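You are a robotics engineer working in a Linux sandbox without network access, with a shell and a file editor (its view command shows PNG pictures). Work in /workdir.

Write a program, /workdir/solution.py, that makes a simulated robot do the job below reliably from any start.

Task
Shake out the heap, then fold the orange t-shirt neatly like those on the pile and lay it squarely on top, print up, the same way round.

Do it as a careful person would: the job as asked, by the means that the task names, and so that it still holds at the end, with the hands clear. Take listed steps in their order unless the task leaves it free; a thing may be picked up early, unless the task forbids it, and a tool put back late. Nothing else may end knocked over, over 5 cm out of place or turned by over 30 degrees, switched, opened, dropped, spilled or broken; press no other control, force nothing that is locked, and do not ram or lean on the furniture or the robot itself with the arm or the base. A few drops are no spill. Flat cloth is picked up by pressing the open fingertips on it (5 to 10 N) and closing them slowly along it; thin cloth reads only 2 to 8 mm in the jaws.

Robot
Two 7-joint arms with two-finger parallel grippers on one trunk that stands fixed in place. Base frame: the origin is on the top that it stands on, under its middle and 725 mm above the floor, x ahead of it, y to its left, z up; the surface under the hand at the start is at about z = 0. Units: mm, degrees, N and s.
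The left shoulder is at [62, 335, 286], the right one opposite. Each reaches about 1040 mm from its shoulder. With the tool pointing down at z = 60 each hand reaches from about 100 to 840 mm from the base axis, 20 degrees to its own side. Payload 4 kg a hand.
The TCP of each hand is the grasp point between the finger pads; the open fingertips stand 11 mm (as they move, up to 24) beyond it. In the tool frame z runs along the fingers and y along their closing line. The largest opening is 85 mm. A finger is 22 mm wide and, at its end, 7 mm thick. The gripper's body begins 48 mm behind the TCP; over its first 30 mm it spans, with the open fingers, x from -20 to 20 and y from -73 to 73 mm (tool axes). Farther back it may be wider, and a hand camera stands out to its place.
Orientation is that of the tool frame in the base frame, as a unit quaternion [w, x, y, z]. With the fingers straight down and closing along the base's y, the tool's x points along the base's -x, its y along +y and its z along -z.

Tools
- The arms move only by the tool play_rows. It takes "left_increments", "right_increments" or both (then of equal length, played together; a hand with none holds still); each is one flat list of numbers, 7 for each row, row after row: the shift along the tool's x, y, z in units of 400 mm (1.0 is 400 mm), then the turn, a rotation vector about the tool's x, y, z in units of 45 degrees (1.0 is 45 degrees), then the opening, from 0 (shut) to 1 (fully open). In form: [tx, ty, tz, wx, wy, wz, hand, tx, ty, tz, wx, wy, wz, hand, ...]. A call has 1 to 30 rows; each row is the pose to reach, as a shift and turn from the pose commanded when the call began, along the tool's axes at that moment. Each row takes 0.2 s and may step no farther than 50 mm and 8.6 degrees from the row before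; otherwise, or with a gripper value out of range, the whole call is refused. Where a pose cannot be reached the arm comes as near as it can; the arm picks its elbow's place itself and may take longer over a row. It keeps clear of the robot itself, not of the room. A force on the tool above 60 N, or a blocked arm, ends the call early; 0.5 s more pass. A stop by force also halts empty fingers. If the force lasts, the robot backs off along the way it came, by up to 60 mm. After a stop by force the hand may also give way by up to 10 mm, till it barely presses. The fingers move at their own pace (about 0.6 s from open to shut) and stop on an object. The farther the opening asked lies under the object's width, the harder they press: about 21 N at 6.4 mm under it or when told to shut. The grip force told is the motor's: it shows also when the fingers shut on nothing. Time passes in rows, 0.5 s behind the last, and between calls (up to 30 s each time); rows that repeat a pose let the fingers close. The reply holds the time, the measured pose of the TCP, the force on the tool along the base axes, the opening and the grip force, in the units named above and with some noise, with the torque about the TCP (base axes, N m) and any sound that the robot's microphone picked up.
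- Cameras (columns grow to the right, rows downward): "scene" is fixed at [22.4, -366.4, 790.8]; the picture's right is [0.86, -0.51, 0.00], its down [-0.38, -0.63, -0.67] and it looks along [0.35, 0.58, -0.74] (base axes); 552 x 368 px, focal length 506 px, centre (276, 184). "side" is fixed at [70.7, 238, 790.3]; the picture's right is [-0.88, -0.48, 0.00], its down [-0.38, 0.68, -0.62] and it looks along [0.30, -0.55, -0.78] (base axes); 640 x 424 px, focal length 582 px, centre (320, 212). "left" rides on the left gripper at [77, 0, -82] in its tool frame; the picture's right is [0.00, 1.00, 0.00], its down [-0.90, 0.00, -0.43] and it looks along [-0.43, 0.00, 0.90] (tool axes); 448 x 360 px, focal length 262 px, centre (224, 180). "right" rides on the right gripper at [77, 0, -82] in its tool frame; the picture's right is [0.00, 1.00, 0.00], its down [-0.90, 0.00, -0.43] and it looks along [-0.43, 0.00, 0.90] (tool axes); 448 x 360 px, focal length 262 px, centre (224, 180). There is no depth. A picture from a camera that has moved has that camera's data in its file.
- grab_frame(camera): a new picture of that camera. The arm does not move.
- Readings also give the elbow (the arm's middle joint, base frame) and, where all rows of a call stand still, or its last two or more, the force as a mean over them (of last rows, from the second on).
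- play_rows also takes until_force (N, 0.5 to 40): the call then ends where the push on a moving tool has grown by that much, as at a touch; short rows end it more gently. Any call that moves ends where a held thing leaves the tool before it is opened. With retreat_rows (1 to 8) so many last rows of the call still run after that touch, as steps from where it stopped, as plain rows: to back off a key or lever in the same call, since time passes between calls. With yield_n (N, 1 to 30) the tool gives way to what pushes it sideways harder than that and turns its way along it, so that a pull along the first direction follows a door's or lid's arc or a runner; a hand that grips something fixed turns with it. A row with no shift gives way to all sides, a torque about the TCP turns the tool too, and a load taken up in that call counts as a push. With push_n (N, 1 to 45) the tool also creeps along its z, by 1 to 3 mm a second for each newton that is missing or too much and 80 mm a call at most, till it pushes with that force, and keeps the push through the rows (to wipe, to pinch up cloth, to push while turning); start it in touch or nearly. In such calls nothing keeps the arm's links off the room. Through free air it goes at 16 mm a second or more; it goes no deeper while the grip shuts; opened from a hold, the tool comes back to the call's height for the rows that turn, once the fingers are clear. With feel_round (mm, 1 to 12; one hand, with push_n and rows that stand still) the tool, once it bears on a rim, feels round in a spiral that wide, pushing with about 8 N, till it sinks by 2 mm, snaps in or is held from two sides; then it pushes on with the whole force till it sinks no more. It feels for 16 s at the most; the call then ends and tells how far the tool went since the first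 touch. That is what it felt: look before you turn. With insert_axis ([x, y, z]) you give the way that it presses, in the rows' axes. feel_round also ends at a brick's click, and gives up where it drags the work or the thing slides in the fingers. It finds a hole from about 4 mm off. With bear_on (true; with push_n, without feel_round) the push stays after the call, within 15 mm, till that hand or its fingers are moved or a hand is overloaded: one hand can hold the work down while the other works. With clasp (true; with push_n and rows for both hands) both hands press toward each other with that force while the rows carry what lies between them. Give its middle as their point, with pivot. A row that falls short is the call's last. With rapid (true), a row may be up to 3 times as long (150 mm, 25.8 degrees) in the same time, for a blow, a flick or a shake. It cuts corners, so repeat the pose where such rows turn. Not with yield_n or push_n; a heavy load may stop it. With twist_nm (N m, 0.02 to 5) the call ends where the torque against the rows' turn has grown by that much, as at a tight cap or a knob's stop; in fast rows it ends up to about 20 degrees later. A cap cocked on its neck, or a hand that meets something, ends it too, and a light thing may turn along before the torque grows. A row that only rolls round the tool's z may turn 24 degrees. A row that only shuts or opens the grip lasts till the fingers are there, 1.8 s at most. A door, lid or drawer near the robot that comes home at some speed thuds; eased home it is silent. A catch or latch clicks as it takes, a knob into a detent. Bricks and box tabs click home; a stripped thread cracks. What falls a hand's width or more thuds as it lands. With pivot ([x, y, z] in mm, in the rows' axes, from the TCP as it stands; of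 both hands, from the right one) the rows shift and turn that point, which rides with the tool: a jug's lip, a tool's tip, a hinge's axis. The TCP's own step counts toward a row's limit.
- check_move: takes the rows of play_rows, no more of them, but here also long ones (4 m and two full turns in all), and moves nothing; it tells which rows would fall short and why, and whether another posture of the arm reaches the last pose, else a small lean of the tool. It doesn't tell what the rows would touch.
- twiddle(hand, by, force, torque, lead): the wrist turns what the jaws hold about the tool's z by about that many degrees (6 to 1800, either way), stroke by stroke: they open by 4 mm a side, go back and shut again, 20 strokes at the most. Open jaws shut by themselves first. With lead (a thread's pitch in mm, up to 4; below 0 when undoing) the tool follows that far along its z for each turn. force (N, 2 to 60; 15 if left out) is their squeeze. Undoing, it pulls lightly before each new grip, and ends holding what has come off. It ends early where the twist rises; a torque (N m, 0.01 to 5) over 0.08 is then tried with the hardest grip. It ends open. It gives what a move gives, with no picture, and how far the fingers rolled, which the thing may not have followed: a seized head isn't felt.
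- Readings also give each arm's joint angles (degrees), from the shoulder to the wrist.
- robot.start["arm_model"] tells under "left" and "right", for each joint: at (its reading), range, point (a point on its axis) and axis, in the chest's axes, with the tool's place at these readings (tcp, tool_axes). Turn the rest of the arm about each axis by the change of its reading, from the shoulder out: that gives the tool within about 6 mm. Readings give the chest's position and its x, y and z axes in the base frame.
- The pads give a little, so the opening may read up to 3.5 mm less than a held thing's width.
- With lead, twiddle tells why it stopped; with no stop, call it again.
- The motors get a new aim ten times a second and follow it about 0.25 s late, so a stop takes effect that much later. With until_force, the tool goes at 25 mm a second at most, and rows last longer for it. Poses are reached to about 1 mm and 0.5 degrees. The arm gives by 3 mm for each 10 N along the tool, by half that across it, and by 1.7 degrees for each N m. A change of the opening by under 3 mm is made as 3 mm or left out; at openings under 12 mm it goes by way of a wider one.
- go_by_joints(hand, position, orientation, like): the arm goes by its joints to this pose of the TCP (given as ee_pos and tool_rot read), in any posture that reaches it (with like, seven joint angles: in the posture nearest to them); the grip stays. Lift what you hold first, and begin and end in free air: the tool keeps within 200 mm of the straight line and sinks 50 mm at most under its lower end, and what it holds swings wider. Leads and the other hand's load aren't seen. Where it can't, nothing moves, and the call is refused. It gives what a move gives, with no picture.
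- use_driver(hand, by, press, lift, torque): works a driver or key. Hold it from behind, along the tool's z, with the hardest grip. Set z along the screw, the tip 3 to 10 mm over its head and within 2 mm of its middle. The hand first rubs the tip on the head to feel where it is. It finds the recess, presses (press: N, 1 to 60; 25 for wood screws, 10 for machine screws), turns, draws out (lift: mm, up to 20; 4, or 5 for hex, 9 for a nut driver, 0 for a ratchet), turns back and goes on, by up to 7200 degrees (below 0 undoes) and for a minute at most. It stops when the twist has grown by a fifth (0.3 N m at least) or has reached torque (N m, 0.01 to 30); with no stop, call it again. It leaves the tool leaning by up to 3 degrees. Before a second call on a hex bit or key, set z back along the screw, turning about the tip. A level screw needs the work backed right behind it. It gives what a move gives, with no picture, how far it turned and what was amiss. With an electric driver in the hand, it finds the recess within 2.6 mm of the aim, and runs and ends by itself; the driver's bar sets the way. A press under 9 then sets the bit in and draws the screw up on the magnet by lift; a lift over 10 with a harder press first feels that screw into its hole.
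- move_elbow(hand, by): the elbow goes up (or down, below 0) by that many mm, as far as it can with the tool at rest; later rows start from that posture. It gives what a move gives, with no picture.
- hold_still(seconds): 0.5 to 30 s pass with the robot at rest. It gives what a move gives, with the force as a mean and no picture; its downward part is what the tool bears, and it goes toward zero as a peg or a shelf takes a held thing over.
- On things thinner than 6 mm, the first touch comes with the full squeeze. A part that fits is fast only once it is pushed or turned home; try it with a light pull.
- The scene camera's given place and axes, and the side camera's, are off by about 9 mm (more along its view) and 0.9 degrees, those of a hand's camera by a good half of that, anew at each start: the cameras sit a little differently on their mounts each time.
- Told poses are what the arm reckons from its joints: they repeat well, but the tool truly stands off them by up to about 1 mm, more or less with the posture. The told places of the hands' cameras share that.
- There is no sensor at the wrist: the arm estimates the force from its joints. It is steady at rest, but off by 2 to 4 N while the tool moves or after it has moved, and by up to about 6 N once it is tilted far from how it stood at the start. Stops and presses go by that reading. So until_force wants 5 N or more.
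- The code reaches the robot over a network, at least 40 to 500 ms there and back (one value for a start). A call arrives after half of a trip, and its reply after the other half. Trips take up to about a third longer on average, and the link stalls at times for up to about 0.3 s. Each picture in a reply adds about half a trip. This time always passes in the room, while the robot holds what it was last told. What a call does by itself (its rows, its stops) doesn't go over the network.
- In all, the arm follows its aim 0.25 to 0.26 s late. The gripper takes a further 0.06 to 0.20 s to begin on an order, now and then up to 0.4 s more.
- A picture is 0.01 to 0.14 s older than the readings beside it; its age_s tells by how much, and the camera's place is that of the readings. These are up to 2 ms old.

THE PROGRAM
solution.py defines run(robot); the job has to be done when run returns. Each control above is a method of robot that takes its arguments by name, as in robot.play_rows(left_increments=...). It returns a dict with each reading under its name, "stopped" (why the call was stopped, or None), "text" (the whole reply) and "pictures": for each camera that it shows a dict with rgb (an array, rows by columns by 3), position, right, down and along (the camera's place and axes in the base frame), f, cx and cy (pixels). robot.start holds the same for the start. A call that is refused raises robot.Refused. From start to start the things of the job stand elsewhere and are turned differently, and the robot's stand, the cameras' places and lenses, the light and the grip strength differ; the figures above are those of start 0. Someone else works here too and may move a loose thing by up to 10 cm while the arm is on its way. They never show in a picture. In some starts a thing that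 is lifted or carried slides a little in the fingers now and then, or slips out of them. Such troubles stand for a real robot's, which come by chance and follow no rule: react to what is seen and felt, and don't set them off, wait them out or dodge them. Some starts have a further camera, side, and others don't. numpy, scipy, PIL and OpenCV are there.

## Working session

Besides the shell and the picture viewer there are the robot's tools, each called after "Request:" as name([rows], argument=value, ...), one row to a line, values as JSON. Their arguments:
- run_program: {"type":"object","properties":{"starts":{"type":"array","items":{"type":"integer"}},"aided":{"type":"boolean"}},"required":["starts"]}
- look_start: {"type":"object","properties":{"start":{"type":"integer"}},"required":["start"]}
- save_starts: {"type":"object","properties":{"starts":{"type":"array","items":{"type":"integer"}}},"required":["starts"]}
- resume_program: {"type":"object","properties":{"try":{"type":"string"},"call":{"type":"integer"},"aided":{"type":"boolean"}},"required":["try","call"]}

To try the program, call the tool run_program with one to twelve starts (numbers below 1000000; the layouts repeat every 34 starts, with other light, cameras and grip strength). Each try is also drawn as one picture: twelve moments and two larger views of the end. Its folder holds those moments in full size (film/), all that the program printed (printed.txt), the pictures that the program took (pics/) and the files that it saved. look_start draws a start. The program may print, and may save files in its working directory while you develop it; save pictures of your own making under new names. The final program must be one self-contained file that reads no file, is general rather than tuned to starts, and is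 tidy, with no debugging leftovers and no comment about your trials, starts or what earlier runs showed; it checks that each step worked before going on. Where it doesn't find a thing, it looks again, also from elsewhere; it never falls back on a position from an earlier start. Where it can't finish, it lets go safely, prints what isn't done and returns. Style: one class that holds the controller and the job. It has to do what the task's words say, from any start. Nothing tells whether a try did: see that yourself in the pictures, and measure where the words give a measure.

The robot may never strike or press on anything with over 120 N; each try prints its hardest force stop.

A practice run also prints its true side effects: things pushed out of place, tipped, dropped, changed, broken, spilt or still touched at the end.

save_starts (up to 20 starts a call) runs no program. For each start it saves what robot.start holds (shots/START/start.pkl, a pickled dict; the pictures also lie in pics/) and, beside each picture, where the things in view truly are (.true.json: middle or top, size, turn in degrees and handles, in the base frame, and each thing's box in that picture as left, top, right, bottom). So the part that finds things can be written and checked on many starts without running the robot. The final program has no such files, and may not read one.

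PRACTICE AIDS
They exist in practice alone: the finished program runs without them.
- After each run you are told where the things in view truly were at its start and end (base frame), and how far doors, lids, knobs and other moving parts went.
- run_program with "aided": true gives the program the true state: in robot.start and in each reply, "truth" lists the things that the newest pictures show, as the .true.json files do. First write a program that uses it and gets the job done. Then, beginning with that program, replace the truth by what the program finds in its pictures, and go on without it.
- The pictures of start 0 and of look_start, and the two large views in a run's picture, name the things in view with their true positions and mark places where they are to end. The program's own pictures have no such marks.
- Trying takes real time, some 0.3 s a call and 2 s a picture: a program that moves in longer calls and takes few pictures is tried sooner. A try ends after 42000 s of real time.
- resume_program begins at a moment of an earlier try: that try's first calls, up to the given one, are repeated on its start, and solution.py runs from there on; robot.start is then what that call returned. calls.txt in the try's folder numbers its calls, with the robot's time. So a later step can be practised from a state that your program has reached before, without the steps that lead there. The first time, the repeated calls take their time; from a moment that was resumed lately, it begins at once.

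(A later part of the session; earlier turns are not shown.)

```bash
cd /workdir; sed -n 420,880p dev/main.py
```

```text
        cost = dear(want) + bias + 0.03 * over(50 - ease.min(1))
        best = np.argsort(cost)[:50]
        moments = np.arange(0, count - 0.9, 0.5)
        shares = np.array([np.interp(moments, timed[0, :, 7], one) for one in np.eye(poses.shape[1])])
        return best, want[best], cost[best], np.einsum("wpbx,pm->wmbx", balls[best], shares, optimize=True)

    def rests(self, hand):
        """Places where a hand may wait while the other works."""
        poses = np.array([np.r_[self.shoulder[hand][:2] + far * unit(angle), 360, angle + 180, 0, 0, OPEN]
                          for far in (300, 420) for angle in range(-120, 121, 20)])
        effort = np.abs(self.solve(hand, poses) - self.joints(hand))
        return poses[:, None], 0.015 * (effort.max(1) + effort[:, 0])

    def pair(self, left, right):
        """Of two arms' rated ways, the pair that fits best: its cost, want of margin and the ways' numbers."""
        alone = left[2][:, None] + right[2]
        best = (np.inf,)
        for chunk in np.array_split(np.argsort(alone, axis=None), alone.size // 60 + 1)[:12]:
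            i, j = np.unravel_index(chunk, alone.shape)
            if alone[i[0], j[0]] >= best[0]:
                break
            clash = over(CLEARANCE - self.apart(left[3][i], right[3][j]))
            cost = alone[i, j] + dear(0.7 * clash.max(-1) + 0.6 * clash.mean(-1))
            k = cost.argmin()
            want = max(left[1][i[k]], right[1][j[k]], clash[k].max())
            best = min(best, (cost[k], want, left[0][i[k]], right[0][j[k]]))
        return best

    def choose(self, options):
        """From (ways, bias) for one hand or both, the ways that fit best together; an idle hand gets a rest."""
        options = {hand: options.get(hand) or self.rests(hand) for hand in HANDS}
        numbers = self.pair(*(self.rate(hand, *options[hand]) for hand in HANDS))[2:]
        return {hand: options[hand][0][k] for hand, k in zip(HANDS, numbers)}

    def fit(self, paths, style, rounds, enough=0):
        """Searches the hands' tilts for these paths (hand -> path): gives the cost, want of margin and ways."""
        least, most, best, weight = style
        tilts, ways, rated = {}, {}, {}
        known = {hand: self.good_tilts.setdefault((hand, style.tobytes()), []) for hand in paths}
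        for hand in HANDS:
            if hand in paths:
                fresh = self.random.uniform(least, most, (64, 8))
                fresh[::2, 4::2] = fresh[::2, 2:3]
                fresh = np.clip(best + (fresh - best) * self.random.uniform(0.3, 1, (64, 1)), least, most)
                tilts[hand] = np.array(known[hand][-24:] + list(fresh))[:64]
            else:
                ways[hand], bias = self.rests(hand)
                rated[hand] = self.rate(hand, ways[hand], bias)
        for k in range(rounds):
            for hand, path in paths.items():
                ways[hand] = gesture(path, tilts[hand])
                rated[hand] = self.rate(hand, ways[hand], (np.abs(tilts[hand] - best) + (tilts[hand] - best) ** 2 / 40) @ weight)
            cost, want, *numbers = self.pair(rated["left"], rated["right"])
            if want < enough or want > 110 - 80 * k / rounds or k == rounds - 1:
                break
            for hand in paths:
                parents = tilts[hand][np.r_[[numbers[HANDS.index(hand)]] * 40, np.repeat(rated[hand][0][:8], 3)]]
                change = self.random.normal(0, 0.25 * 0.75 ** k, parents.shape) * (self.random.random(parents.shape) < 0.5)
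                change[::3, 4::2] = change[::3, 2:3]
                change[0] = 0
                tilts[hand] = np.clip(parents + change * (most - least), least, most)
        if want < CLEARANCE:
            for hand in paths:
                known[hand].append(tilts[hand][numbers[HANDS.index(hand)]])
        return cost, want, {hand: ways[hand][k] for hand, k in zip(HANDS, numbers)}

    def share(self, paths, style, rough=False):
        """Gives one or two paths to the hands that do them best: the cost, want of margin, ways and hands."""
        orders = sorted(permutations(HANDS, len(paths)), key=lambda hands: sum(
            norm(path[:, :2] - self.shoulder[hand][:2]).mean() for hand, path in zip(hands, paths)))
        best = (np.inf,)
        for k, hands in enumerate(orders * (1 if rough else 12)):
            found = self.fit(dict(zip(hands, paths)), style, *((4, 2) if rough else (8,)))
            best = min(best, (*found, hands), key=lambda item: item[0])
            if best[1] < (8 if rough else k - 3):
                break
        return best

    def margin(self, tracks):
        """The least margin while the arms go through these joint angles; near its ends a way may be as tight as they."""
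        found = {hand: self.ease(hand, track) for hand, track in tracks.items()}
        done = {hand: np.r_[0, np.cumsum(norm(np.diff(track, axis=0)))] for hand, track in tracks.items()}
        gaps = [(self.apart(found["left"][1], found["right"][1]), done["left"] + done["right"])]
        for hand in HANDS:
            gaps += [(found[hand][0], done[hand]), (found[hand][1][:, 0, 2] - 135, done[hand])]
        return min(np.min(gap + np.maximum(over(CLEARANCE - gap[0]) * over(1 - gone / 90),
                                           over(CLEARANCE - gap[-1]) * over(1 - (gone[-1] - gone) / 90))) for gap, gone in gaps)

    def route_margin(self, route):
        tracks = {hand: self.joints(hand)[None] for hand in HANDS}
        for leg in route:
            tracks = {hand: np.r_[track, np.linspace(track[-1], leg.get(hand, track[-1]), 20)] for hand, track in tracks.items()}
        return self.margin(tracks)

    def with_stop(self, route, hand, end):
        """The route with a random stop for this arm, drawn in and raised, before it goes to its end."""
        via = self.joints(hand) + (end - self.joints(hand)) * self.random.uniform(0.1, 0.9)
        lift, bend = self.random.uniform(-15, 30), self.random.uniform(70, 125)
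        via[:6] = via[0] + self.random.uniform(-50, 40), lift, 0, bend, 0, min(180 - lift - bend, 100)
        k = self.random.integers([leg.get(hand) is end for leg in route].index(True) + 1)
        return route[:k] + [{hand: via}] + route[k:]

    def route(self, ends, detour):
        """Legs (hand -> joint angles) that lead to these postures through free air."""
        plain = [[ends]] + [[{hand: ends[hand]} for hand in order] for order in permutations(ends)]
        best, margin = None, -np.inf
        for attempt in range(3 * detour, 1500):
            if attempt > 240 and attempt % 4:
                route = [{hand: q if q is ends[hand] else self.random.normal(q, (7, 6, 0, 7, 6, 7, 20))
                          for hand, q in leg.items()} for leg in best]
            else:
                route = best if attempt > 480 and len(best) < 5 else plain[attempt % len(plain)]
                for k in self.random.permutation(len(ends))[:(attempt >= 3) + (attempt % 120 >= 60)]:
                    route = self.with_stop(route, *list(ends.items())[k])
            found = self.route_margin(route)
            if found > margin:
                best, margin = route, found
            if margin > 16:
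                break
        if margin < 3:
            raise RuntimeError("the arms find no clear way")
        return best

    # ---- moving

    def play(self, rows, **options):
        """Plays up to 30 poses for each hand in one call; tells whether nothing stopped it."""
        increments = {}
        for hand, poses in rows.items():
            back = self.rotation(hand).inv()
            shift = back.apply(poses[:, :3] - self.pose(hand)[:3]) / 400
            turn = (back * Rotation.from_matrix(attitude(poses))).as_rotvec(degrees=True) / 45
            increments[hand + "_increments"] = np.c_[shift, turn, np.clip(poses[:, 6] / OPEN, 0, 1)].ravel().tolist()
            self.opening[hand] = poses[-1, 6]
        self.now = self.robot.play_rows(**increments, **options)
        return not self.now["stopped"]

    def from_here(self, ways, step, turn):
        full = np.array([[self.pose(hand), *way] for hand, way in ways.items()])
        full[:, :, 3] = np.unwrap(full[:, :, 3], period=360)
        return between(full, step, turn)[:, 1:]

    def move(self, ways, step=42, **options):
        """Takes the hands along these ways; tells whether nothing stopped them."""
        while True:
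            rows = self.from_here(ways, step, 7.8)
            if not self.play(dict(zip(ways, rows[:, :30])), **options):
                return False
            if rows.shape[1] <= 30:
                return True
            ways = dict(zip(ways, rows[:, 30:]))

    def swing(self, hand, q):
        """Goes by the joints to this posture; tells whether the robot would."""
        place, axes = self.chain(hand, q)[:2]
        turn = np.roll(Rotation.from_matrix(axes).as_quat(), 1)
        try:
            self.now = self.robot.go_by_joints(hand=hand, position=place.tolist(), orientation=turn.tolist(), like=q.tolist())
        except self.robot.Refused:
            return False
        return not self.now["stopped"]

    def glide(self, leg, openings):
        """Takes the arms straight through their joints' angles to these postures; tells whether they got there."""
        here = {hand: self.joints(hand) for hand in HANDS}
        count = 1
        for hand, q in leg.items():
            places, axes = self.chain(hand, np.linspace(here[hand], q, 25))[:2]
            turns = Rotation.from_matrix(axes[1:] @ np.swapaxes(axes[:-1], 1, 2)).magnitude()
            count = max(count, int(24 * max(norm(np.diff(places, axis=0)).max() / 40, np.degrees(turns).max() / 7.2)) + 1)
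        ways = {}
        for hand, q in leg.items():
            places, axes = self.chain(hand, np.linspace(here[hand], q, count + 1))[:2]
            ways[hand] = np.array([as_pose(place, tool, openings[hand]) for place, tool in zip(places, axes)])
        tracks = {hand: np.tile(q, (count + 2, 1)) for hand, q in here.items()}
        tracks.update({hand: np.vstack([self.track(hand, here[hand], ways[hand]), q]) for hand, q in leg.items()})
        near = all(np.abs(track[-1] - track[-2]).max() < 35 for track in tracks.values())
        if near and self.margin(tracks) > min(self.route_margin([leg]) - 3, 15):
            return self.move({hand: way[1:] for hand, way in ways.items()}, step=46)
        order = max(permutations(leg), key=lambda hands: self.route_margin([{hand: leg[hand]} for hand in hands]))
        clear = len(leg) == 1 or self.route_margin([{hand: leg[hand]} for hand in order]) > 10
        return clear and all(self.swing(hand, leg[hand]) for hand in order)

    def travel(self, plan):
        """Brings the empty hands, elbows up, to where their ways begin."""
        ends = {hand: self.solve(hand, way[0]) for hand, way in plan.items()}
        openings = {hand: way[0, 6] for hand, way in plan.items()}
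        for attempt in range(4):
            if all(self.glide(leg, openings) for leg in self.route(ends, attempt > 0)):
                break
        else:
            raise RuntimeError("the arms can't get to where they are needed")
        for hand, q in ends.items():
            if (np.abs(self.joints(hand) - q) > [5, 5, 5, 5, 12, 12, 12]).any():
                self.swing(hand, q)
        if any(self.opening[hand] != openings[hand] for hand in plan):
            self.move({hand: way[:1] for hand, way in plan.items()})

    # ---- seeing

    def views(self, hand, target, height, leans=(0, 10, 20, 32, 45)):
        """Poses from which the hand's camera looks down on the target, and their bias."""
        yaw, lean = np.array(list(product(range(0, 360, 15), leans))).T
        poses = np.c_[np.zeros((len(yaw), 3)), yaw, unit(yaw) * lean[:, None], np.full(len(yaw), OPEN)]
        axes = attitude(poses)
        ray = axes @ [-0.33, 0, 0.944]
        poses[:, :3] = target + ray * height / ray[:, 2:] - axes @ CAMERA
        effort = np.abs(self.solve(hand, poses) - self.joints(hand)).max(1)
        return poses[:, None], 0.03 * effort + 0.2 * np.abs(lean - 20)

    def look_at(self, targets, height):
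        """Pictures of these points (hand -> x, y, z) from above."""
        options = {}
        for hand, target in targets.items():
            ways, bias = zip(*(self.views(hand, target, height * share) for share in (1, 0.85)))
            options[hand] = np.concatenate(ways), np.r_[bias[0], bias[1] + 3]
        self.travel(self.choose(options))
        return [self.picture(hand) for hand in targets]

    def find_wall(self, pictures):
        """The wall's foot is the longest line at which the wooden top ends."""
        points, facing = [], []
        for picture in pictures:
            chart = flatten(picture, 0)
            wood, other = (cv2.blur((chart == kind).astype(np.float32), (13, 13)) for kind in (WOOD, OTHER))
            edge = (wood > 0.4) & (other > 0.4)
            points.append(GRID[edge])
            facing.append(bearing(np.stack(np.gradient(other - wood), -1)[edge]))
        points, facing = np.concatenate(points), np.concatenate(facing)
        best = (300, None, None)
        for angle in range(-90, 91):
            edge = points[np.abs(wrap(facing - angle)) < 20]
            far = edge @ unit(angle)
            votes = np.convolve(np.bincount((far[far > 150] // 5).astype(int), minlength=3), [1, 2, 1], "same")
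            if votes.max() > best[0]:
                best = (votes.max(), angle, edge[np.abs(far - 5 * votes.argmax() - 2.5) < 12])
        _, angle, edge = best
        if angle is not None:
            self.wall = (edge.mean(0), angle - np.degrees(np.polyfit(edge @ unit(angle + 90), edge @ unit(angle), 1)[0]))

    def survey(self):
        """Finds the wall, the heap and the pile, and charts where there is room for the shirt."""
        first = self.now["pictures"]
        pictures = [self.corrected(hand, first[hand]) for hand in HANDS]
        self.find_wall(pictures)
        if self.wall is None:
            self.find_wall(first.values())
        if self.wall is None:
            raise RuntimeError("the table's far edge isn't to be seen")
        for hand in HANDS:
            if local(self.wall, self.shoulder[hand][:2])[1] > -UPPER_ARM + 100:
                # So near to the wall, an arm can't swing past it.
                self.arm[hand]["range"][0, 0] = -SIDE[hand] * self.wall[1]
        spots = np.array([[(300, 330), (220, -150)], [(340, 20), (290, -440)], [(420, -120), (120, -600)], [(300, 300), (480, -480)],
                          [(120, 560), (-60, -560)]], float)
        spots -= over(local(self.wall, spots)[..., 1:] + 260) * unit(self.wall[1])
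        looks = [dict(zip(HANDS, pair)) for pair in spots]
        for count in range(len(looks) + 2):
            if not looks:
                break
            pictures += self.look_at({hand: np.r_[spot, 0] for hand, spot in looks.pop(0).items()}, 540)
            if count == 0:
                continue
            chart = mosaic(pictures[2:], 25)
            found = [(patch, print_on(chart, hull(patch))) for patch in patches(chart == CLOTH, 12000)]
            found.sort(key=lambda item: 0 if item[1] is None else -len(item[1]))
            if len(found) > 1 and found[0][1] is not None:
                self.find_wall(pictures)
                self.cloth = GRID[found[1][0]]
                self.chart_table(pictures + [self.study_pile(GRID[found[0][0]].mean(0))])
                self.feel_pile()
                self.study_pile(self.pile[0])
                return
            middles = [GRID[patch].mean(0) for patch, _ in found if cut_off(chart, patch)]
            looks[:0] = [{self.carrier(middle): middle} for middle in middles[:1]]
        raise RuntimeError("the heap and the pile aren't both to be seen")

    def calibrate(self, hand, middle):
        """Finds how far the hand's camera squints: seen from one spot, turned about, the cloth must keep its place."""
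        toward = unit(bearing(self.shoulder[hand][:2] - middle))
        views = [self.views(hand, np.r_[middle + aside * toward, 0], 410, [19]) for aside in (40, 90, 140)]
        ways = np.concatenate([np.concatenate([np.roll(poses, k * sense, 0) for k in range(0, 11, 2)], 1)
                               for poses, _ in views for sense in (-1, 1)])
        ways[..., 3] = np.unwrap(ways[..., 3], period=360)
        plan = self.choose({hand: (ways, np.concatenate([np.tile(bias + k, 2) for k, (_, bias) in enumerate(views)]))})
        self.travel(plan)
        pictures = [self.picture(hand)]
        self.move({hand: plan[hand][1:]})
        pictures.append(self.picture(hand))
        near = norm(GRID - pictures[0]["position"][:2]) < 320
        first, second = (near * np.select([chart == MAT, chart > MAT], [1, -1]) for chart in (flatten(p, 8) for p in pictures))
        shifts = np.array(list(product(range(-13, 14), repeat=2)))
        misfit = np.array([(np.roll(first, shift, (0, 1)) * second < 0).sum() for shift in shifts])
        shift = CELL * shifts[misfit <= misfit.min() + 0.04 * np.ptp(misfit)].mean(0)
        if misfit.min() < 0.4 * misfit.mean():
            effects = [np.array([p["right"][:2], p["down"][:2]]).T * p["position"][2] / p["f"] for p in pictures]
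            self.squint[hand] += np.linalg.lstsq(effects[1] - effects[0], shift, rcond=0.1)[0]

    def carrier(self, point):
        return min(HANDS, key=lambda hand: norm(point - self.shoulder[hand][:2]))

    def study_pile(self, near):
        """Measures the pile's place and size from straight above; gives the picture."""
        for attempt in range(4):
            picture, = self.look_at({self.carrier(near): np.r_[near, self.pile_height]}, 370 + 40 * attempt)
            seen = printed_patch(picture, self.pile_height, near)
            if seen is None:
                continue
            points, printed = seen
            centre, size, angle = cv2.minAreaRect(points.astype(np.float32))
            heading = angle + 90 * (size[1] > size[0])
            heading += 180 * ((printed.mean(0) - centre) @ unit(heading) > 0)
            if norm(near - centre) < 50 and len(points) * CELL ** 2 > 0.88 * np.prod(size):
                self.pile, self.pile_size, self.pile_print = (np.array(centre), heading), np.sort(size) + PILE_RIM, printed
                return picture
            near = np.array(centre)
        raise RuntimeError("the pile can't be made out")

    def feel_pile(self):
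        """Measures the pile's height with a light touch."""
        hand = self.carrier(self.pile[0])
        spots = world(self.pile, list(product((-45, 0, 45), (-60, 0, 50))))
        ways = np.array([[np.r_[spot, height, yaw, pitch * unit(yaw), AJAR] for height in (160, 100, 12)]
                         for spot in spots for yaw in range(0, 360, 30) for pitch in (-22, 0, 22)])
        ways = drawn_back(ways, FINGERTIP)
        effort = np.abs(self.solve(hand, ways[:, 0]) - self.joints(hand)).max(1)
        plan = self.choose({hand: (ways, 0.03 * effort + 0.2 * norm(ways[:, 0, 4:6]) + 0.02 * norm(ways[:, 0, :2] - self.pile[0]))})
        self.travel(plan)
        self.move({hand: plan[hand][1:2]})
        if self.move({hand: plan[hand][2:]}, step=3, until_force=6):
            raise RuntimeError("the pile isn't where it was seen")
        self.pile_height = drawn_back(self.pose(hand), -FINGERTIP)[2] + 2 - 11 * abs(self.rotation(hand).as_matrix()[2, 0])
        self.move({hand: plan[hand][:1]})

    def off_pile(self, points):
        return norm(over(np.abs(local(self.pile, points)) - self.pile_size / 2))

    def chart_table(self, pictures):
        """Charts the free top: the mat, the bare wood between it and the wall, and where the heap lies."""
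        charts = np.array([flatten(picture, 0) for picture in pictures])
        green = GRID[patches((charts == MAT).any(0), 0)[0]]
        corners = local(self.wall, green)
        hull = cv2.convexHull(np.round((world(self.wall, np.r_[corners, corners * [1, 0]]) - GRID[0, 0]) / CELL).astype(np.int32))
        table = cv2.fillConvexPoly(np.zeros(GRID.shape[:2], np.uint8), hull[..., ::-1].copy(), 1) > 0
        strip = local(self.wall, GRID)[..., 1] > np.percentile(corners[:, 1], 98) - 10
        free = np.isin(charts, (MAT, CLOTH)).any(0) | (charts == WOOD).any(0) & strip
        free = ndimage.binary_closing(free, np.ones((3, 3)), iterations=4) & (self.off_pile(GRID) > 20) & table
        self.space = CELL * (ndimage.distance_transform_edt(free) - ndimage.distance_transform_edt(~free))
        self.things = CELL * ndimage.distance_transform_edt(free | ~ndimage.binary_erosion(table, iterations=8))
        self.sill = SILL_FROM_END - np.percentile(corners[:, 0], 99.8)
        self.mat = table & ~strip & (self.off_pile(GRID) > 50)

    def see_shirt(self, expected, height=6):
        """Looks at where the shirt should lie and takes its outline; looks again if it isn't all in view."""
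        for attempt in range(4):
            middle = expected.mean(0)
            shift = np.array([0, 130.0])
            targets = {hand: np.r_[middle + SIDE[hand] * shift, 0] for hand in HANDS}
            pictures = self.look_at(targets, 470 + 30 * attempt)
            chart = mosaic(pictures, height)
            found = patches(((chart == CLOTH) | (chart == WOOD) & self.mat) & (self.off_pile(GRID) > 15), 12000)
            if found:
                patch = min(found, key=lambda part: norm(GRID[part].mean(0) - middle))
                expected = self.cloth = GRID[patch]
                self.print_up = print_on(chart, patch) is not None
                foreign = np.all([flatten(picture, height) == OTHER for picture in pictures], 0) & ~patch
                foreign = np.any([self.off_pile(GRID) < 20] + patches(foreign, 1500), 0)
                self.clutter = CELL * ndimage.distance_transform_edt(~foreign)
                if not cut_off(chart, patch):
                    return
        raise RuntimeError("the shirt isn't to be seen")

    def find_hem(self):
        """The frame of a straight edge as long as a hem, with two square corners, and its half length; or None."""
        width = self.pile_size[0]
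        best = (0.86, None)
        for heading in range(0, 360, 2):
            x, y = local((np.zeros(2), heading), self.cloth).T
            edge = np.percentile(y, 0.5)
            near = y < edge + 0.7 * width
            low, high = np.percentile(x[near], (1, 99))
            fill = near.sum() * CELL ** 2 / ((high - low) * 0.7 * width) - 0.05 * abs(high - low - 1.66 * width) / width
            if 1.4 * width < high - low < 1.9 * width and fill > best[0]:
                best = (fill, ((world((0, heading), [(low + high) / 2, edge]), heading), (high - low) / 1.96))
        return best[1]

    def sections(self, frame, levels):
        """Where the shirt begins and ends in x at these values of y."""
        x, y = local(frame, self.cloth).T
        cuts = [x[np.abs(y - level) < 5] for level in levels]
        return np.array([(cut.min(), cut.max()) if len(cut) else (0, 0) for cut in cuts])

    def ends(self, frame, places):
        """Where the shirt begins and where it ends in y at these values of x."""
        x, y = local(frame, self.cloth).T
        cuts = [y[np.abs(x - at) < 4] for at in places]
        return np.array([(cut.min(initial=100), cut.max(initial=0)) for cut in cuts]).T

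    def collar_middle(self, frame):
        """The point halfway between the collar's two tips, which stand out above the shoulders."""
        middles, half = np.arange(-45, 46, CELL), 0.28 * self.pile_size[0]
        heights = (self.ends(frame, middles - half)[1] + self.ends(frame, middles + half)[1]) / 2
        return middles[heights > heights.max() - 1.5].mean(), heights.max()

    def collar_shows(self, frame):
        middle, height = self.collar_middle(frame)
        left, neck, right = self.ends(frame, middle + self.pile_size[0] * np.array([-0.45, 0, 0.45]))[1]
        return abs(middle) < 15 and min(height - neck, height - (left + right) / 2) > 4

    def align(self, frame, folded=False):
        """The frame set on the middle line of the shirt as it lies, and the shirt's length."""
        y = local(frame, self.cloth)[:, 1]
        levels = y.min() + np.ptp(y) * np.linspace(0.12, 0.8 if folded else 0.5, 8)
        middles = list(zip(self.sections(frame, levels).mean(1), levels)) + ([] if folded else [self.collar_middle(frame)] * 4)
        slope, offset = np.polyfit(*np.transpose(middles)[::-1], 1)
        frame = (world(frame, [offset, 0]), frame[1] - np.degrees(np.arctan(slope)))
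        frame = (world(frame, [0, np.median(self.ends(frame, (-60, -30, 30, 60))[0])]), frame[1])
        return frame, np.percentile(local(frame, self.cloth)[:, 1], 99.95)

    def lies_flat(self, frame, length, slack):
        """Tells whether the shirt has its full length and width, and a straight hem."""
        cuts = self.sections(frame, length * np.array([0.1, 0.2, 0.3, 0.4, 0.47, 0.72, 0.79])) / self.pile_size[0]
        hem = self.ends(frame, self.pile_size[0] * np.linspace(-0.65, 0.65, 7))[0]
        wide = np.abs(cuts).min() > 0.74 - slack / 400 and np.abs(cuts[:5]).max() < 0.95 + slack / 200
        straight = np.ptp(hem - np.linspace(hem[0], hem[-1], 7)) < 20 + slack / 2 and abs(hem[0] - hem[-1]) < 34 + slack
        return wide and straight and length > 1.78 * self.pile_size[1] - slack

    def is_oblong(self):
        """Tells whether the shirt fills a rectangle about as wide as the pile."""
        size = np.sort(cv2.minAreaRect(self.cloth.astype(np.float32))[1]) + CELL
        return 0.8 < size[0] / self.pile_size[0] < 1.22 and len(self.cloth) * CELL ** 2 > 0.8 * size.prod()

    # ---- the paths of the fingertips

    @staticmethod
    def laid_out(frame, rows):
        """Rows of a path, given in a frame, in the base frame; what they leave out at the end is zero."""
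        rows = np.array([np.r_[row, np.zeros(7 - len(row))] for row in rows])
        rows[:, :2], rows[:, 3] = world(frame, rows[:, :2]), rows[:, 3] + frame[1]
        return rows

    @staticmethod
    def edge_grip(edge, inset, tip):
        """The first row of a path that pinches an edge from behind, with the outer finger just off the cloth."""
        return edge[0], edge[1] + inset / 2 - 8, 9 + (inset / 2 + 12) * np.sin(np.radians(tip)), 0, 0, inset + 10, tip

    @staticmethod
    def joined(pick, lay):
        """One path of two, with the least turn between them."""
        lay[:, 3] = pick[-1, 3] + wrap(lay[:, 3] - pick[-1, 3])
        return np.r_[pick, lay]

    def shake_paths(self, tips, inset, hang, frame):
        """Two tips of the cloth (left, right) are lifted and drawn apart; the hem comes down on the frame's origin."""
        heap = (tips.mean(0), bearing(tips[0] - tips[1]) + 90)
        near, far = min(norm(tips[0] - tips[1]) / 2 - inset, CUFF_SPAN / 2), CUFF_SPAN / 2
        paths = []
        for side in (1, -1):
            x = side * (norm(tips[0] - tips[1]) / 2 - inset)
            pick = self.laid_out(heap, [(x, 0, 9, 0, 0, 44), (x, 0, 120, 0, 0.4)])
            paths.append(self.joined(pick, self.laid_out(frame, [
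```

```bash
cd /workdir; sed -n 880,1330p dev/main.py
```

```text
            paths.append(self.joined(pick, self.laid_out(frame, [
                (side * near, 70, 410, 0, 1), (side * far, 70, 410, 0, 1), (side * far, -20 - CUFF_DRAG, hang, 0, 1),
                (side * far, 0.4 * hang - CUFF_DRAG / 2, 0.58 * hang, 0, 1.5), (side * far, hang - 10, 10, 0, 2)])))
        return paths

    def relay_paths(self, hem, edges, inset, frame, flip):
        """The hem is lifted at two edges (x, y); the shirt is laid on the frame, its collar first."""
        length = PATTERN[-1, 1] * self.pile_size[1]
        top, turn = length + HEM_DRAG, 180 * flip
        rows = [(top - 25, length + 10, 1), (top - 5, length - 25, 1), ((top + 20) / 2, length / 2 - 10, 1.4), (inset, 7, 2)]
        if not flip:
            rows = [(top - 70 - DIP, length + 10, 1), (top - 55 - DIP, length - 25, 1), (top - 50, length - 20 - DIP, 1)] + rows
        paths = []
        for edge, side in zip(edges, (1, -1) if flip else (-1, 1)):
            x = side * norm(edges[0] - edges[1]) / 2
            pick = self.laid_out(hem, [self.edge_grip(edge, inset, EDGE_TIP), (edge[0], edge[1] + 50, 130, 0, 0.4)])
            paths.append(self.joined(pick, self.laid_out(frame, [(x, y, z, turn, stage) for y, z, stage in rows])))
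        return paths

    def fold_path(self, start, end, inset, tip, landing, steps):
        """An edge of the cloth is carried in an arc from one place to another."""
        line = ((start + end) / 2, bearing(end - start))
        reach, u = norm(end - start) / 2 - inset, np.linspace(0, 1, steps + 1)[1:]
        along = reach * (u - 0.5 - np.cos(np.pi * u) / 2) + OVERSHOOT * u
        height = 6 + (landing - 6) * u + FOLD_LIFT * reach * over(np.sin(np.pi * u)) ** 0.8
        grip = self.edge_grip(local(line, start), inset, tip)
        return self.laid_out(line, [grip] + [(0, y, z, 0, 2 * t) for y, z, t in zip(along, height, u)])

    def carry_paths(self, end, grips, length, hold):
        """The folded shirt is lifted at one end, turned over and laid on the pile, the other end first."""
        top, level = length + hold.drag, self.pile_height
        goal = (self.pile[0] + length / 2 * unit(self.pile[1] - hold.end), end[1] + wrap(self.pile[1] - hold.end - end[1]))
        pivot = self.shoulder[self.carrier(self.pile[0])][:2]
        shares = np.arange(4) / 4
        frames = list(zip(swung(pivot, world(end, (0, 0.75 * length)), world(goal, (0, -top)), shares), end[1] + shares * (goal[1] - end[1])))
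        paths = []
        for grip in grips:
            x, last = grip[0] + np.sign(grip[0]) * CARRY_TAUT, grip[1] + hold.inset / 2
            hang = length - last
            pick = self.laid_out(end, [self.edge_grip(grip, hold.inset, hold.tip), (x, 0.3 * hang, 0.5 * hang, 0, 0.25)])
            swing = [self.laid_out(frame, [(x, 0, hang + level + 30, 0, 0.6 + 0.1 * k)]) for k, frame in enumerate(frames)]
            lay = self.laid_out(goal, [(x, -y, z + level, 0, stage) for y, z, stage in (
                (top, hang + 15, 1), (top - 10, hang - 8, 1), (top - 0.45 * (top - last), 0.6 * hang, 1.4),
                (last + 0.17 * hang, 0.28 * hang, 1.85), (last, CARRY_LANDING, 2))])
            paths.append(np.concatenate([pick, *swing, lay]))
        return paths

    # ---- where to fold

    def pattern(self):
        """Points round the flat shirt and within it, in its own frame."""
        rim = np.concatenate([np.linspace(a, b, 8, endpoint=False) for a, b in zip(PATTERN, PATTERN[1:])])
        half = np.r_[rim, list(product((0.18, 0.53), (0.3, 0.6, 0.9, 1.2, 1.5)))] * self.pile_size
        return np.r_[half, half * [-1, 1]]

    def side_line(self, frame, side, widths):
        """The frame whose x axis is a side fold, heading for the shirt's middle."""
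        ends = np.c_[np.multiply(widths, side / 2), (0, 1.8)] * self.pile_size
        return world(frame, ends[0]), frame[1] + bearing(ends[1] - ends[0]) + 90 * (side - 1)

    def relay_cost(self, hem, frame, flip=False, edges=None):
        edges = np.array([(-0.74, 0), (0.74, 0)]) * self.pile_size if edges is None else edges
        return dear(self.share(self.relay_paths(hem, edges, INSET, frame, flip), HANGING, True)[1])

    def try_holds(self):
        """Finds the ways to hold the folded shirt by which the arms can lay it on the pile."""
        for hold in HOLDS:
            grips = np.array([(1, 0), (-1, 0)]) * (np.c_[list(hold.margins)] - hold.widths[1] * self.pile_size[0] / 2)
            paths = self.carry_paths((self.pile[0], self.pile[1] - hold.end), grips, self.pile_size[1], hold)
            if len(self.usable_holds) < 2 and self.share([path[-5:] for path in paths], CARRYING)[1] < 12:
                self.usable_holds.append(hold)
        self.usable_holds.append(ONE_HANDED)

    def plan_carry(self, frame, cloth, rough=False, deeper=0):
        """The best way to carry the folded shirt to the pile: the cost, want of margin, ways, edges to pinch and hold."""
        middle = world(frame, np.percentile(local(frame, cloth), (2, 98), axis=0).mean(0))
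        best = (np.inf,)
        for hold in self.usable_holds:
            extra = hold.cost - self.usable_holds[0].cost
            if extra >= best[0]:
                break
            outward = unit(frame[1] + hold.end)
            reach = np.percentile((cloth - middle) @ outward, 99.5)
            end = (middle + reach * outward, frame[1] + hold.end + 180)
            x, y = local(end, cloth).T
            grips = corners(end, cloth, hold.margins) if hold.margins else np.array([(0, y[np.abs(x) < 6].min())])
            paths = self.carry_paths(end, grips, 2 * reach, hold._replace(inset=hold.inset + deeper))
            _, want, plan, hands = self.share(paths, CARRYING if hold.margins else BALANCING, rough)
            edges = {hand: (world(end, grip), -outward) for hand, grip in zip(hands, grips)}
            best = min(best, (dear(want) + extra, want, plan, edges, hold), key=lambda item: item[0])
        return best

    def packet(self, frame):
        """Points of the folded shirt as it will lie, if it lies flat on this frame."""
        points = np.array(list(product(np.linspace(-0.47, 0.47, 30), np.linspace(0.87, 1.85, 30))))
        return world(frame, points * self.pile_size)

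    def folding_costs(self, frame):
        """Step by step, what it costs the arms to lay a shirt on this frame, to fold it and to stack it."""
        (hem, _), (sleeve, level), (_, length) = PATTERN[[1, 4, -1]] * self.pile_size
        width = 0.94 * self.pile_size[0]
        grips = np.array([(-1, 0), (1, 0)]) * (width / 2 - 10)
        yield self.plan_carry(frame, self.packet(frame), True)[0]
        folds = [[((side * x, y), (side * (width - x), y)) for x, y in ((hem, 25), (sleeve, level))] for side in (-1, 1)]
        for moves in folds + [zip(grips, grips + [0, length - 20])]:
            yield dear(self.share([self.fold_path(*world(frame, move), INSET, 5, 15, 2) for move in moves], FOLDING, True)[1])
        yield self.relay_cost(frame, frame)

    def laying_outline(self):
        """The room that the shirt takes while it is laid flat, and the fingers beside it while it is folded."""
        outline = self.pattern()
        collar, hem = outline[:, 1] > 1.6 * self.pile_size[1], (outline[:, 1] == 0) & (np.abs(outline[:, 0]) < 0.55 * self.pile_size[0])
        sides = outline[(np.abs(outline[:, 0]) > 0.8 * self.pile_size[0]) & (outline[:, 1] < 45)]
        return np.r_[outline, outline[collar] + [0, HEM_DRAG / 2], outline[hem] - [0, 24], sides + np.sign(sides) * [22, 0]]

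    def choose_place(self, headings, outline, costs):
        """The frame on which this outline has room and the arms' costs (a generator for a frame) are least."""
        middle = outline.mean(0)

        def crowding(centres, heading):
            points = centres[:, None] + world((0, heading), outline - middle)
            room = np.minimum(lookup(self.space, points).min(1), -local(self.wall, points)[..., 1].max(1) - 20)
            return dear(over(12 - room) * 0.7) + 0.12 * over(45 - room) + 0.01 * norm(centres - [400, -40])

        def frame_at(centre, heading):
            return centre - world((0, heading), middle), heading

        def attempt(centre, heading):
            limit = tried[min(3, len(tried) - 1)][0] if len(tried) > 3 else np.inf
            total = crowding(centre[None], heading)[0]
            steps = costs(frame_at(centre, heading))
            while total < limit:
                cost = next(steps, None)
                if cost is None:
                    tried.append((total, centre, heading))
                    tried.sort(key=lambda item: item[0])
                    return
                total += cost

        centres = np.array(list(product(range(130, 660, 15), range(-450, 400, 15))), float)
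        seeds, tried = [], []
        for heading in headings:
            prior = crowding(centres, heading)
            for _ in range(3):
                k = prior.argmin()
                seeds.append((prior[k], centres[k], heading))
                prior[norm(centres - centres[k]) < 70] = np.inf
        seeds.sort(key=lambda seed: seed[0])
        for k in range(len(seeds) + 240):
            if k < len(seeds):
                attempt(*seeds[k][1:])
            else:
                hopeful = [seed for seed in seeds if seed[0] < tried[0][0] - 5]
                pool = (hopeful or tried[:4], tried[:4], hopeful or tried[:1], tried[:1])[k % 4]
                _, centre, heading = pool[self.random.integers(len(pool))]
                attempt(centre + self.random.normal(0, 14, 2), heading + self.random.normal(0, 6))
            if tried[0][0] < 3 + 0.05 * k:
                break
        return frame_at(*tried[0][1:])

    # ---- handling the cloth

    def edge_is_there(self, hand, edge, inward, slack):
        chart = flatten(self.picture(hand), 6)
        inner, outer = (edge + inward * depth + np.array(list(product((-3, 0, 3), repeat=2))) for depth in (18, -slack))
        bare = (lookup(chart, inner) == MAT) | (lookup(chart, inner) == WOOD) & ~lookup(self.mat, inner)
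        covered = np.isin(lookup(chart, outer), (CLOTH, WOOD)) & lookup(self.mat, outer)
        return bare.mean() < 0.5 and (not slack or covered.mean() < 0.5)

    def nip(self, edges, slide):
        """Presses the fingertips on the cloth and shuts them; if the hand slides, its inner finger stays in place."""
        shut, rows = np.array([0, 0, 0, 0, 0.2, 0.4, 0.6, 0.8, 1, 1, 1]), {}
        for hand, (_, inward) in edges.items():
            rows[hand] = np.tile(self.pose(hand), (len(shut), 1))
            rows[hand][:, :2] += shut[:, None] * inward * (self.opening[hand] / 2 if slide else 4)
            rows[hand][:, 6] *= (1 - shut) * (self.opening[hand] * (1 - shut) > 12)
        return self.play(rows, push_n=PRESS)

    @staticmethod
    def deepen(way, inward, flip):
        """Changes a way, so that both fingertips come down on the cloth and its edge still lands in the same place."""
        closing = attitude(way[2:])[:, :2, 1]
        closing *= np.sign(closing[0] @ inward) * (-1 if flip else 1)
        way[3:, :2] += 18 * np.linspace(0, 1.2, len(closing)).clip(0, 1)[1:, None] * closing[1:]
        way[:3, :2] += 18 * inward
        way[:3, 4:6] -= (way[2, 4:6] @ inward) * inward
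        way[:3, 6] = 36

    def pinch(self, plan, want, edges, check, slack=28, slide=True, flip=True, thickness=0.5):
        """Pinches the cloth at these edges (hand -> point, way in); tells whether all hands hold it, else they let go."""
        if want > CLEARANCE + 5:
            self.good_tilts.clear()
            return False
        for hand, (edge, inward) in edges.items():
            if slide and lookup(self.clutter, edge - 12 * inward) < 14:
                self.deepen(plan[hand], inward, flip)
        try:
            self.travel(plan)
        except RuntimeError:
            self.good_tilts.clear()
            return False
        arrived = self.move({hand: plan[hand][1:2] for hand in edges})
        if arrived and (not check or all(self.edge_is_there(hand, *edges[hand], slack) for hand in edges)):
            if self.move({hand: [drawn_back(plan[hand][2], by) for by in (22, 8, 0)] for hand in edges}) and self.nip(edges, slide):
                missed = {hand: edge for hand, edge in edges.items() if self.now[hand + "_grip_width"] < 1.35}
                if (not missed or self.nip_deeper(plan, missed, flip)) and self.holds(edges, thickness):
                    return True
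        self.let_go(edges)
        return False

    def nip_deeper(self, plan, edges, flip):
        """Pinches once more, farther in."""
        ways = {}
        for hand, (_, inward) in edges.items():
            self.deepen(plan[hand], inward, flip)
            ways[hand] = [drawn_back(self.pose(hand), 25)] + [drawn_back(plan[hand][2], by) for by in (25, 25, 8, 0)]
        return self.move(ways) and self.nip(edges, False)

    def let_go(self, hands):
        """Opens the fingers and draws the hands back and up."""
        ways = {}
        for hand in hands:
            here = np.r_[self.pose(hand)[:6], max(self.opening[hand], AJAR)]
            ways[hand] = [here, drawn_back(here, 40), drawn_back(here, 40) + RAISED]
        self.move(ways)

    def lay(self, ways, legs=(3, -2), turn_back=False):
        """Carries the cloth along these ways and lets it go; tells whether nothing slipped or stopped the hands.

        They halt between the legs. After a slip they go on, unless they are to turn back; after any other stop
        they go back the way they came.
        """
        done = all(self.move({hand: way[first:last] for hand, way in ways.items()}, 34) for first, last in zip(legs, legs[1:]))
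        if not done:
            reached = 2 + sum(norm(way[2:-2, :3] - self.pose(hand)[:3]) for hand, way in ways.items()).argmin()
            onward = "left the tool" in self.now["stopped"] and not turn_back
            rest = {hand: way[min(reached + 1, len(way) - 3):-2] if onward else np.array(way[max(reached - 1, 2):1:-1])
                    for hand, way in ways.items()}
            for way in rest.values():
                way[:, 6] = 0
                way[-1, 2] += 6
            self.move(rest, 34)
        done = done and self.holds(ways)
        self.let_go(ways)
        return done

    def shake(self, heading):
        swing = np.r_[45 * unit(heading), 20, 0, 0, 0, 0]
        beats = np.array([0, 1, 1, -1, -1, 1, 1, -1, -1, 0])[:, None]
        self.play({hand: self.pose(hand) + beats * swing for hand in HANDS}, rapid=True)

    # ---- the job

    def shake_out(self, place, attempt, frame=None):
        """Lifts the cloth by its sleeves (if it has no frame, by two far tips), shakes it and lays it out."""
        rim = cv2.convexHull(self.cloth.astype(np.float32))[:, 0].astype(float)
        if frame is not None:
            ends = rim[(local(frame, rim) @ [[-1, 1], [0.1, 0.1]]).argmax(0)]
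        elif len(self.cloth) * CELL ** 2 < 1.3 * self.pile_size.prod() or attempt % 3 == 2:
            ends = rim[list(np.unravel_index(norm(rim[:, None] - rim).argmax(), (len(rim),) * 2))]
        else:
            tips = cv2.approxPolyDP(rim.astype(np.float32), 22, True)[:, 0].astype(float)
            ends = np.roll(tips, 1 - norm(tips - np.roll(tips, 1, 0)).argmax(), 0)[:2]
        ends = ends[np.argsort(local(self.wall, ends)[:, 0])]
        line = unit(bearing(ends[0] - ends[1]))
        tips = []
        for end, outward in zip(ends, (line, -line)):
            tip = self.cloth[((self.cloth - end) @ outward > -30) & (norm(self.cloth - end) < 55)].mean(0)
            tips.append(tip + outward * ((end - tip) @ outward))
        tips, inset, hang = np.array(tips), CUFF_INSET + 5 * (attempt % 3), 285 if frame is None else 335

        def costs(frame):
            yield dear(self.share(self.shake_paths(tips, inset, hang, frame), HANGING, True)[1])
            yield min(self.relay_cost(frame, place), self.relay_cost(frame, frame) + 15)

        outline = self.pattern()[self.pattern()[:, 1] < 1.3 * self.pile_size[1]]
        outline[outline[:, 1] == 0, 1] -= CUFF_DRAG / 2
        frame = self.choose_place(range(105, 256, 15), outline, costs)
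        _, want, plan, hands = self.share(self.shake_paths(tips, inset, hang, frame), HANGING)
        if not self.pinch(plan, want, dict(zip(hands, zip(tips, (-line, line)))), attempt < 3, slack=0, slide=False):
            self.see_shirt(self.cloth, 10)
            return False
        self.move({hand: way[3:5] for hand, way in plan.items()})
        self.move({hand: way[5:6] for hand, way in plan.items()}, step=12, until_force=7)
        held = self.holds(HANDS)
        for hand, way in plan.items():
            way[6:, :2] += self.pose(hand)[:2] - way[5, :2]
        self.shake(frame[1])
        self.lay(plan, (6, -2))
        for hand in HANDS:
            if not self.squint[hand].any():
                self.calibrate(hand, world(frame, outline).mean(0))
        self.see_shirt(world(frame, outline))
        return held

    def relay(self, hem, half, place, attempt):
        """Lifts the shirt by its hem and lays it flat on its front; tells whether it could be brought to this place."""
        x, y = local(hem, self.cloth).T
        edges = np.array([(at, y[np.abs(x - at) < 11].min()) for at in (22 - half, half - 22)])
        inset, flip, frame = INSET + 2 + 4 * (attempt % 3), self.print_up, place

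        def costs(stop):
            yield self.relay_cost(hem, stop, flip, edges)
            yield self.relay_cost(stop, place)

        if min(self.relay_cost(hem, place, flip, edges) for _ in range(3)) > dear(18):
            frame = self.choose_place(range(0, 360, 15), self.laying_outline(), costs)
        _, want, plan, hands = self.share(self.relay_paths(hem, edges, inset, frame, flip), HANGING)
        if not self.pinch(plan, want, {hand: (world(hem, edge), unit(hem[1])) for hand, edge in zip(hands, edges)}, attempt < 5, flip=flip):
            self.see_shirt(self.cloth)
            return False
        self.lay(plan)
        self.see_shirt(world(frame, self.pattern()))
        return frame is place

    def spread(self, place):
        """Shakes the shirt out and lays it flat on its front at this place; gives its frame and length."""
        self.see_shirt(self.cloth, 10)
        shaken = laid = False
        for attempt in range(9):
            hem = self.find_hem() if shaken else None
            if hem is None:
                shaken, laid = self.shake_out(place, attempt) or shaken, False
                continue
            frame, length = self.align(hem[0])
            if laid and not self.print_up and self.collar_shows(frame):
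                if self.lies_flat(frame, length, 3 * attempt):
                    return frame, length
                self.shake_out(place, attempt, frame)
                laid = False
            else:
                laid = self.relay(*hem, place, attempt)
        raise RuntimeError("the shirt doesn't come to lie flat")

    def overhang(self, line, bands):
        """In each band along a fold line, the farthest edge (x, y) of the cloth that is still behind it."""
        x, y = local(line, self.cloth).T
        edges = []
        for low, high in np.sort(bands):
            band = (x > low) & (x < high)
            if band.any() and y[band].min() < -30:
                edges.append((x[band & (y < y[band].min() + 8)].mean(), y[band].min()))
        return edges

    def turn_over(self, choices, inset, tip, landing, attempt):
        """Carries edges of the cloth over by the first choice of moves (start, end) that is within reach."""
        best = (np.inf,)
        for moves in choices:
            paths = [self.fold_path(start, end, inset + 3 * attempt, tip, landing, 6) for start, end in moves]
            best = min(best, (*self.share(paths, FOLDING)[1:], moves, paths), key=lambda item: item[0])
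            if best[0] < 10:
                break
        want, plan, hands, moves, paths = best
        edges = {hand: (move[0], unit(path[0, 3])) for hand, move, path in zip(hands, moves, paths)}
        if self.pinch(plan, want, edges, attempt < 2, slack=40):
            self.lay({hand: plan[hand] for hand in hands})
        self.see_shirt(self.cloth, 0.6 * landing)

    def fold_side(self, frame, length, side, widths):
        """Folds one side in, held at the hem and the sleeve; tells whether nothing is left beyond the fold."""
        line, hem = self.side_line(frame, side, widths), min(self.ends(frame, [0.72 * side * self.pile_size[0]])[0, 0], 25)
        bands = [side * np.array([(hem + low, hem + low + 22), (0.55 * length, high * length)])
                 for low, high in ((10, 0.9), (10, 0.72), (36, 0.66))]
        for attempt in range(4):
            if not self.overhang(line, bands[0]):
                break
            choices = [[world(line, [(x, y), (x, -y)]) for x, y in self.overhang(line, band)] for band in bands]
            self.turn_over(filter(None, choices), INSET, EDGE_TIP, 10, attempt)
        return not self.overhang(line, bands[0])

    def fold_up(self, frame):
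        """Folds the hem up to the shoulders; tells whether it stays there."""
        for attempt in range(5):
            y = local(frame, self.cloth)[:, 1]
            if np.ptp(y) < self.pile_size[1] + 50 or attempt == 4:
                return np.ptp(y) < self.pile_size[1] + 50
            starts = corners(frame, self.cloth, 8)
            ends = np.c_[starts[:, 0] - starts[:, 0].mean(), [y.max() - HEM_SHORT] * 2]
            self.turn_over([list(zip(world(frame, starts), world(frame, ends)))], HALF_INSET, HALF_TIP, 20, attempt)

    def stack(self, frame):
        """Lays the folded shirt on the pile; tells whether it got there, or came undone."""
        for attempt in range(4):
            if not self.is_oblong() or abs(np.ptp(local(frame, self.cloth)[:, 1]) - self.pile_size[1]) > 40:
                return False
            self.study_pile(self.pile[0])
            _, want, plan, edges, _ = self.plan_carry(frame, self.cloth, deeper=4 * attempt)
            held = self.pinch(plan, want, edges, attempt < 2, slack=50, thickness=ALL_LAYERS - 0.4 * attempt ** 2)
            if held and self.lay({hand: plan[hand] for hand in edges}, (3, -6, -2) if HALT is True else HALT, turn_back=True):
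                return True
            self.see_shirt(self.cloth, 12)
        return False

    def lies_neatly(self):
        """Tells whether the shirt lies on the pile, within its edges, with the print where the pile's is."""
        for height in (380, 450):
            picture, = self.look_at({self.carrier(self.pile[0]): np.r_[self.pile[0], self.pile_height]}, height)
            seen = printed_patch(picture, self.pile_height + 15, self.pile[0])
            if seen is not None:
                points, printed = seen
                aside, along = np.abs(local(self.pile, printed).mean(0) - local(self.pile, self.pile_print).mean(0))
                turn = np.abs(wrap(2 * (axis_of(printed) - axis_of(self.pile_print)))) / 2
                if self.off_pile(points).max() < 30 and aside < 25 and along < 45 and turn < 15 and len(printed) > 0.75 * len(self.pile_print):
                    return True
        return False

    def take_back(self, place):
        """Lifts a shirt that lies badly off the pile and lets it down on the free place."""
        hand, middle = self.carrier(self.pile[0]), world(place, self.pattern()).mean(0)
        pivot = self.shoulder[hand][:2]
        for spot in world(self.pile, [(0, 20), (0, -50), (45, 70), (-45, 70)]):
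            arc = swung(pivot, spot, middle, np.linspace(0, 1, 5))
            rows = [(*spot, self.pile_height + 25, 0, 0, 50)] + [(*point, 450, 0, 1) for point in arc] + [(*middle, 40, 0, 2)]
            path = self.laid_out((np.zeros(2), 90), rows)
            path[:, 3] = np.unwrap(bearing(path[:, :2] - pivot), period=360) + 90
            _, want, plan = self.fit({hand: path}, HANGING, 8)
            if self.pinch(plan, want, {hand: (spot, np.zeros(2))}, False, slide=False):
                self.lay({hand: plan[hand]})
                self.cloth = world(place, self.pattern())
                return
        raise RuntimeError("it lies badly there and can't be taken off again")

    def work(self):
        self.survey()
        self.try_holds()
        place = self.choose_place(self.pile[1] + np.arange(90, 271, 15), self.laying_outline(), self.folding_costs)
        for attempt in range(ATTEMPTS):
            frame, length = self.spread(place)
            hold = self.plan_carry(frame, self.packet(frame))[-1]
            if all(self.fold_side(frame, length, side, hold.widths) for side in (-1, 1)) and self.is_oblong():
                frame, _ = self.align(frame, folded=True)
                if self.fold_up(frame) and self.stack(frame):
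                    if self.lies_neatly():
                        return
                    if attempt < ATTEMPTS - 1:
                        self.take_back(place)
        raise RuntimeError("its folds don't stay")

    def run(self):
        try:
            self.work()
        except (RuntimeError, self.robot.Refused) as trouble:
            print("Not done: the shirt isn't neatly on the pile, because", trouble)
            shut = [hand for hand in HANDS if self.opening[hand] < AJAR]
            if shut:
                self.let_go(shut)


def run(robot):
    ShirtFolder(robot).run()
```

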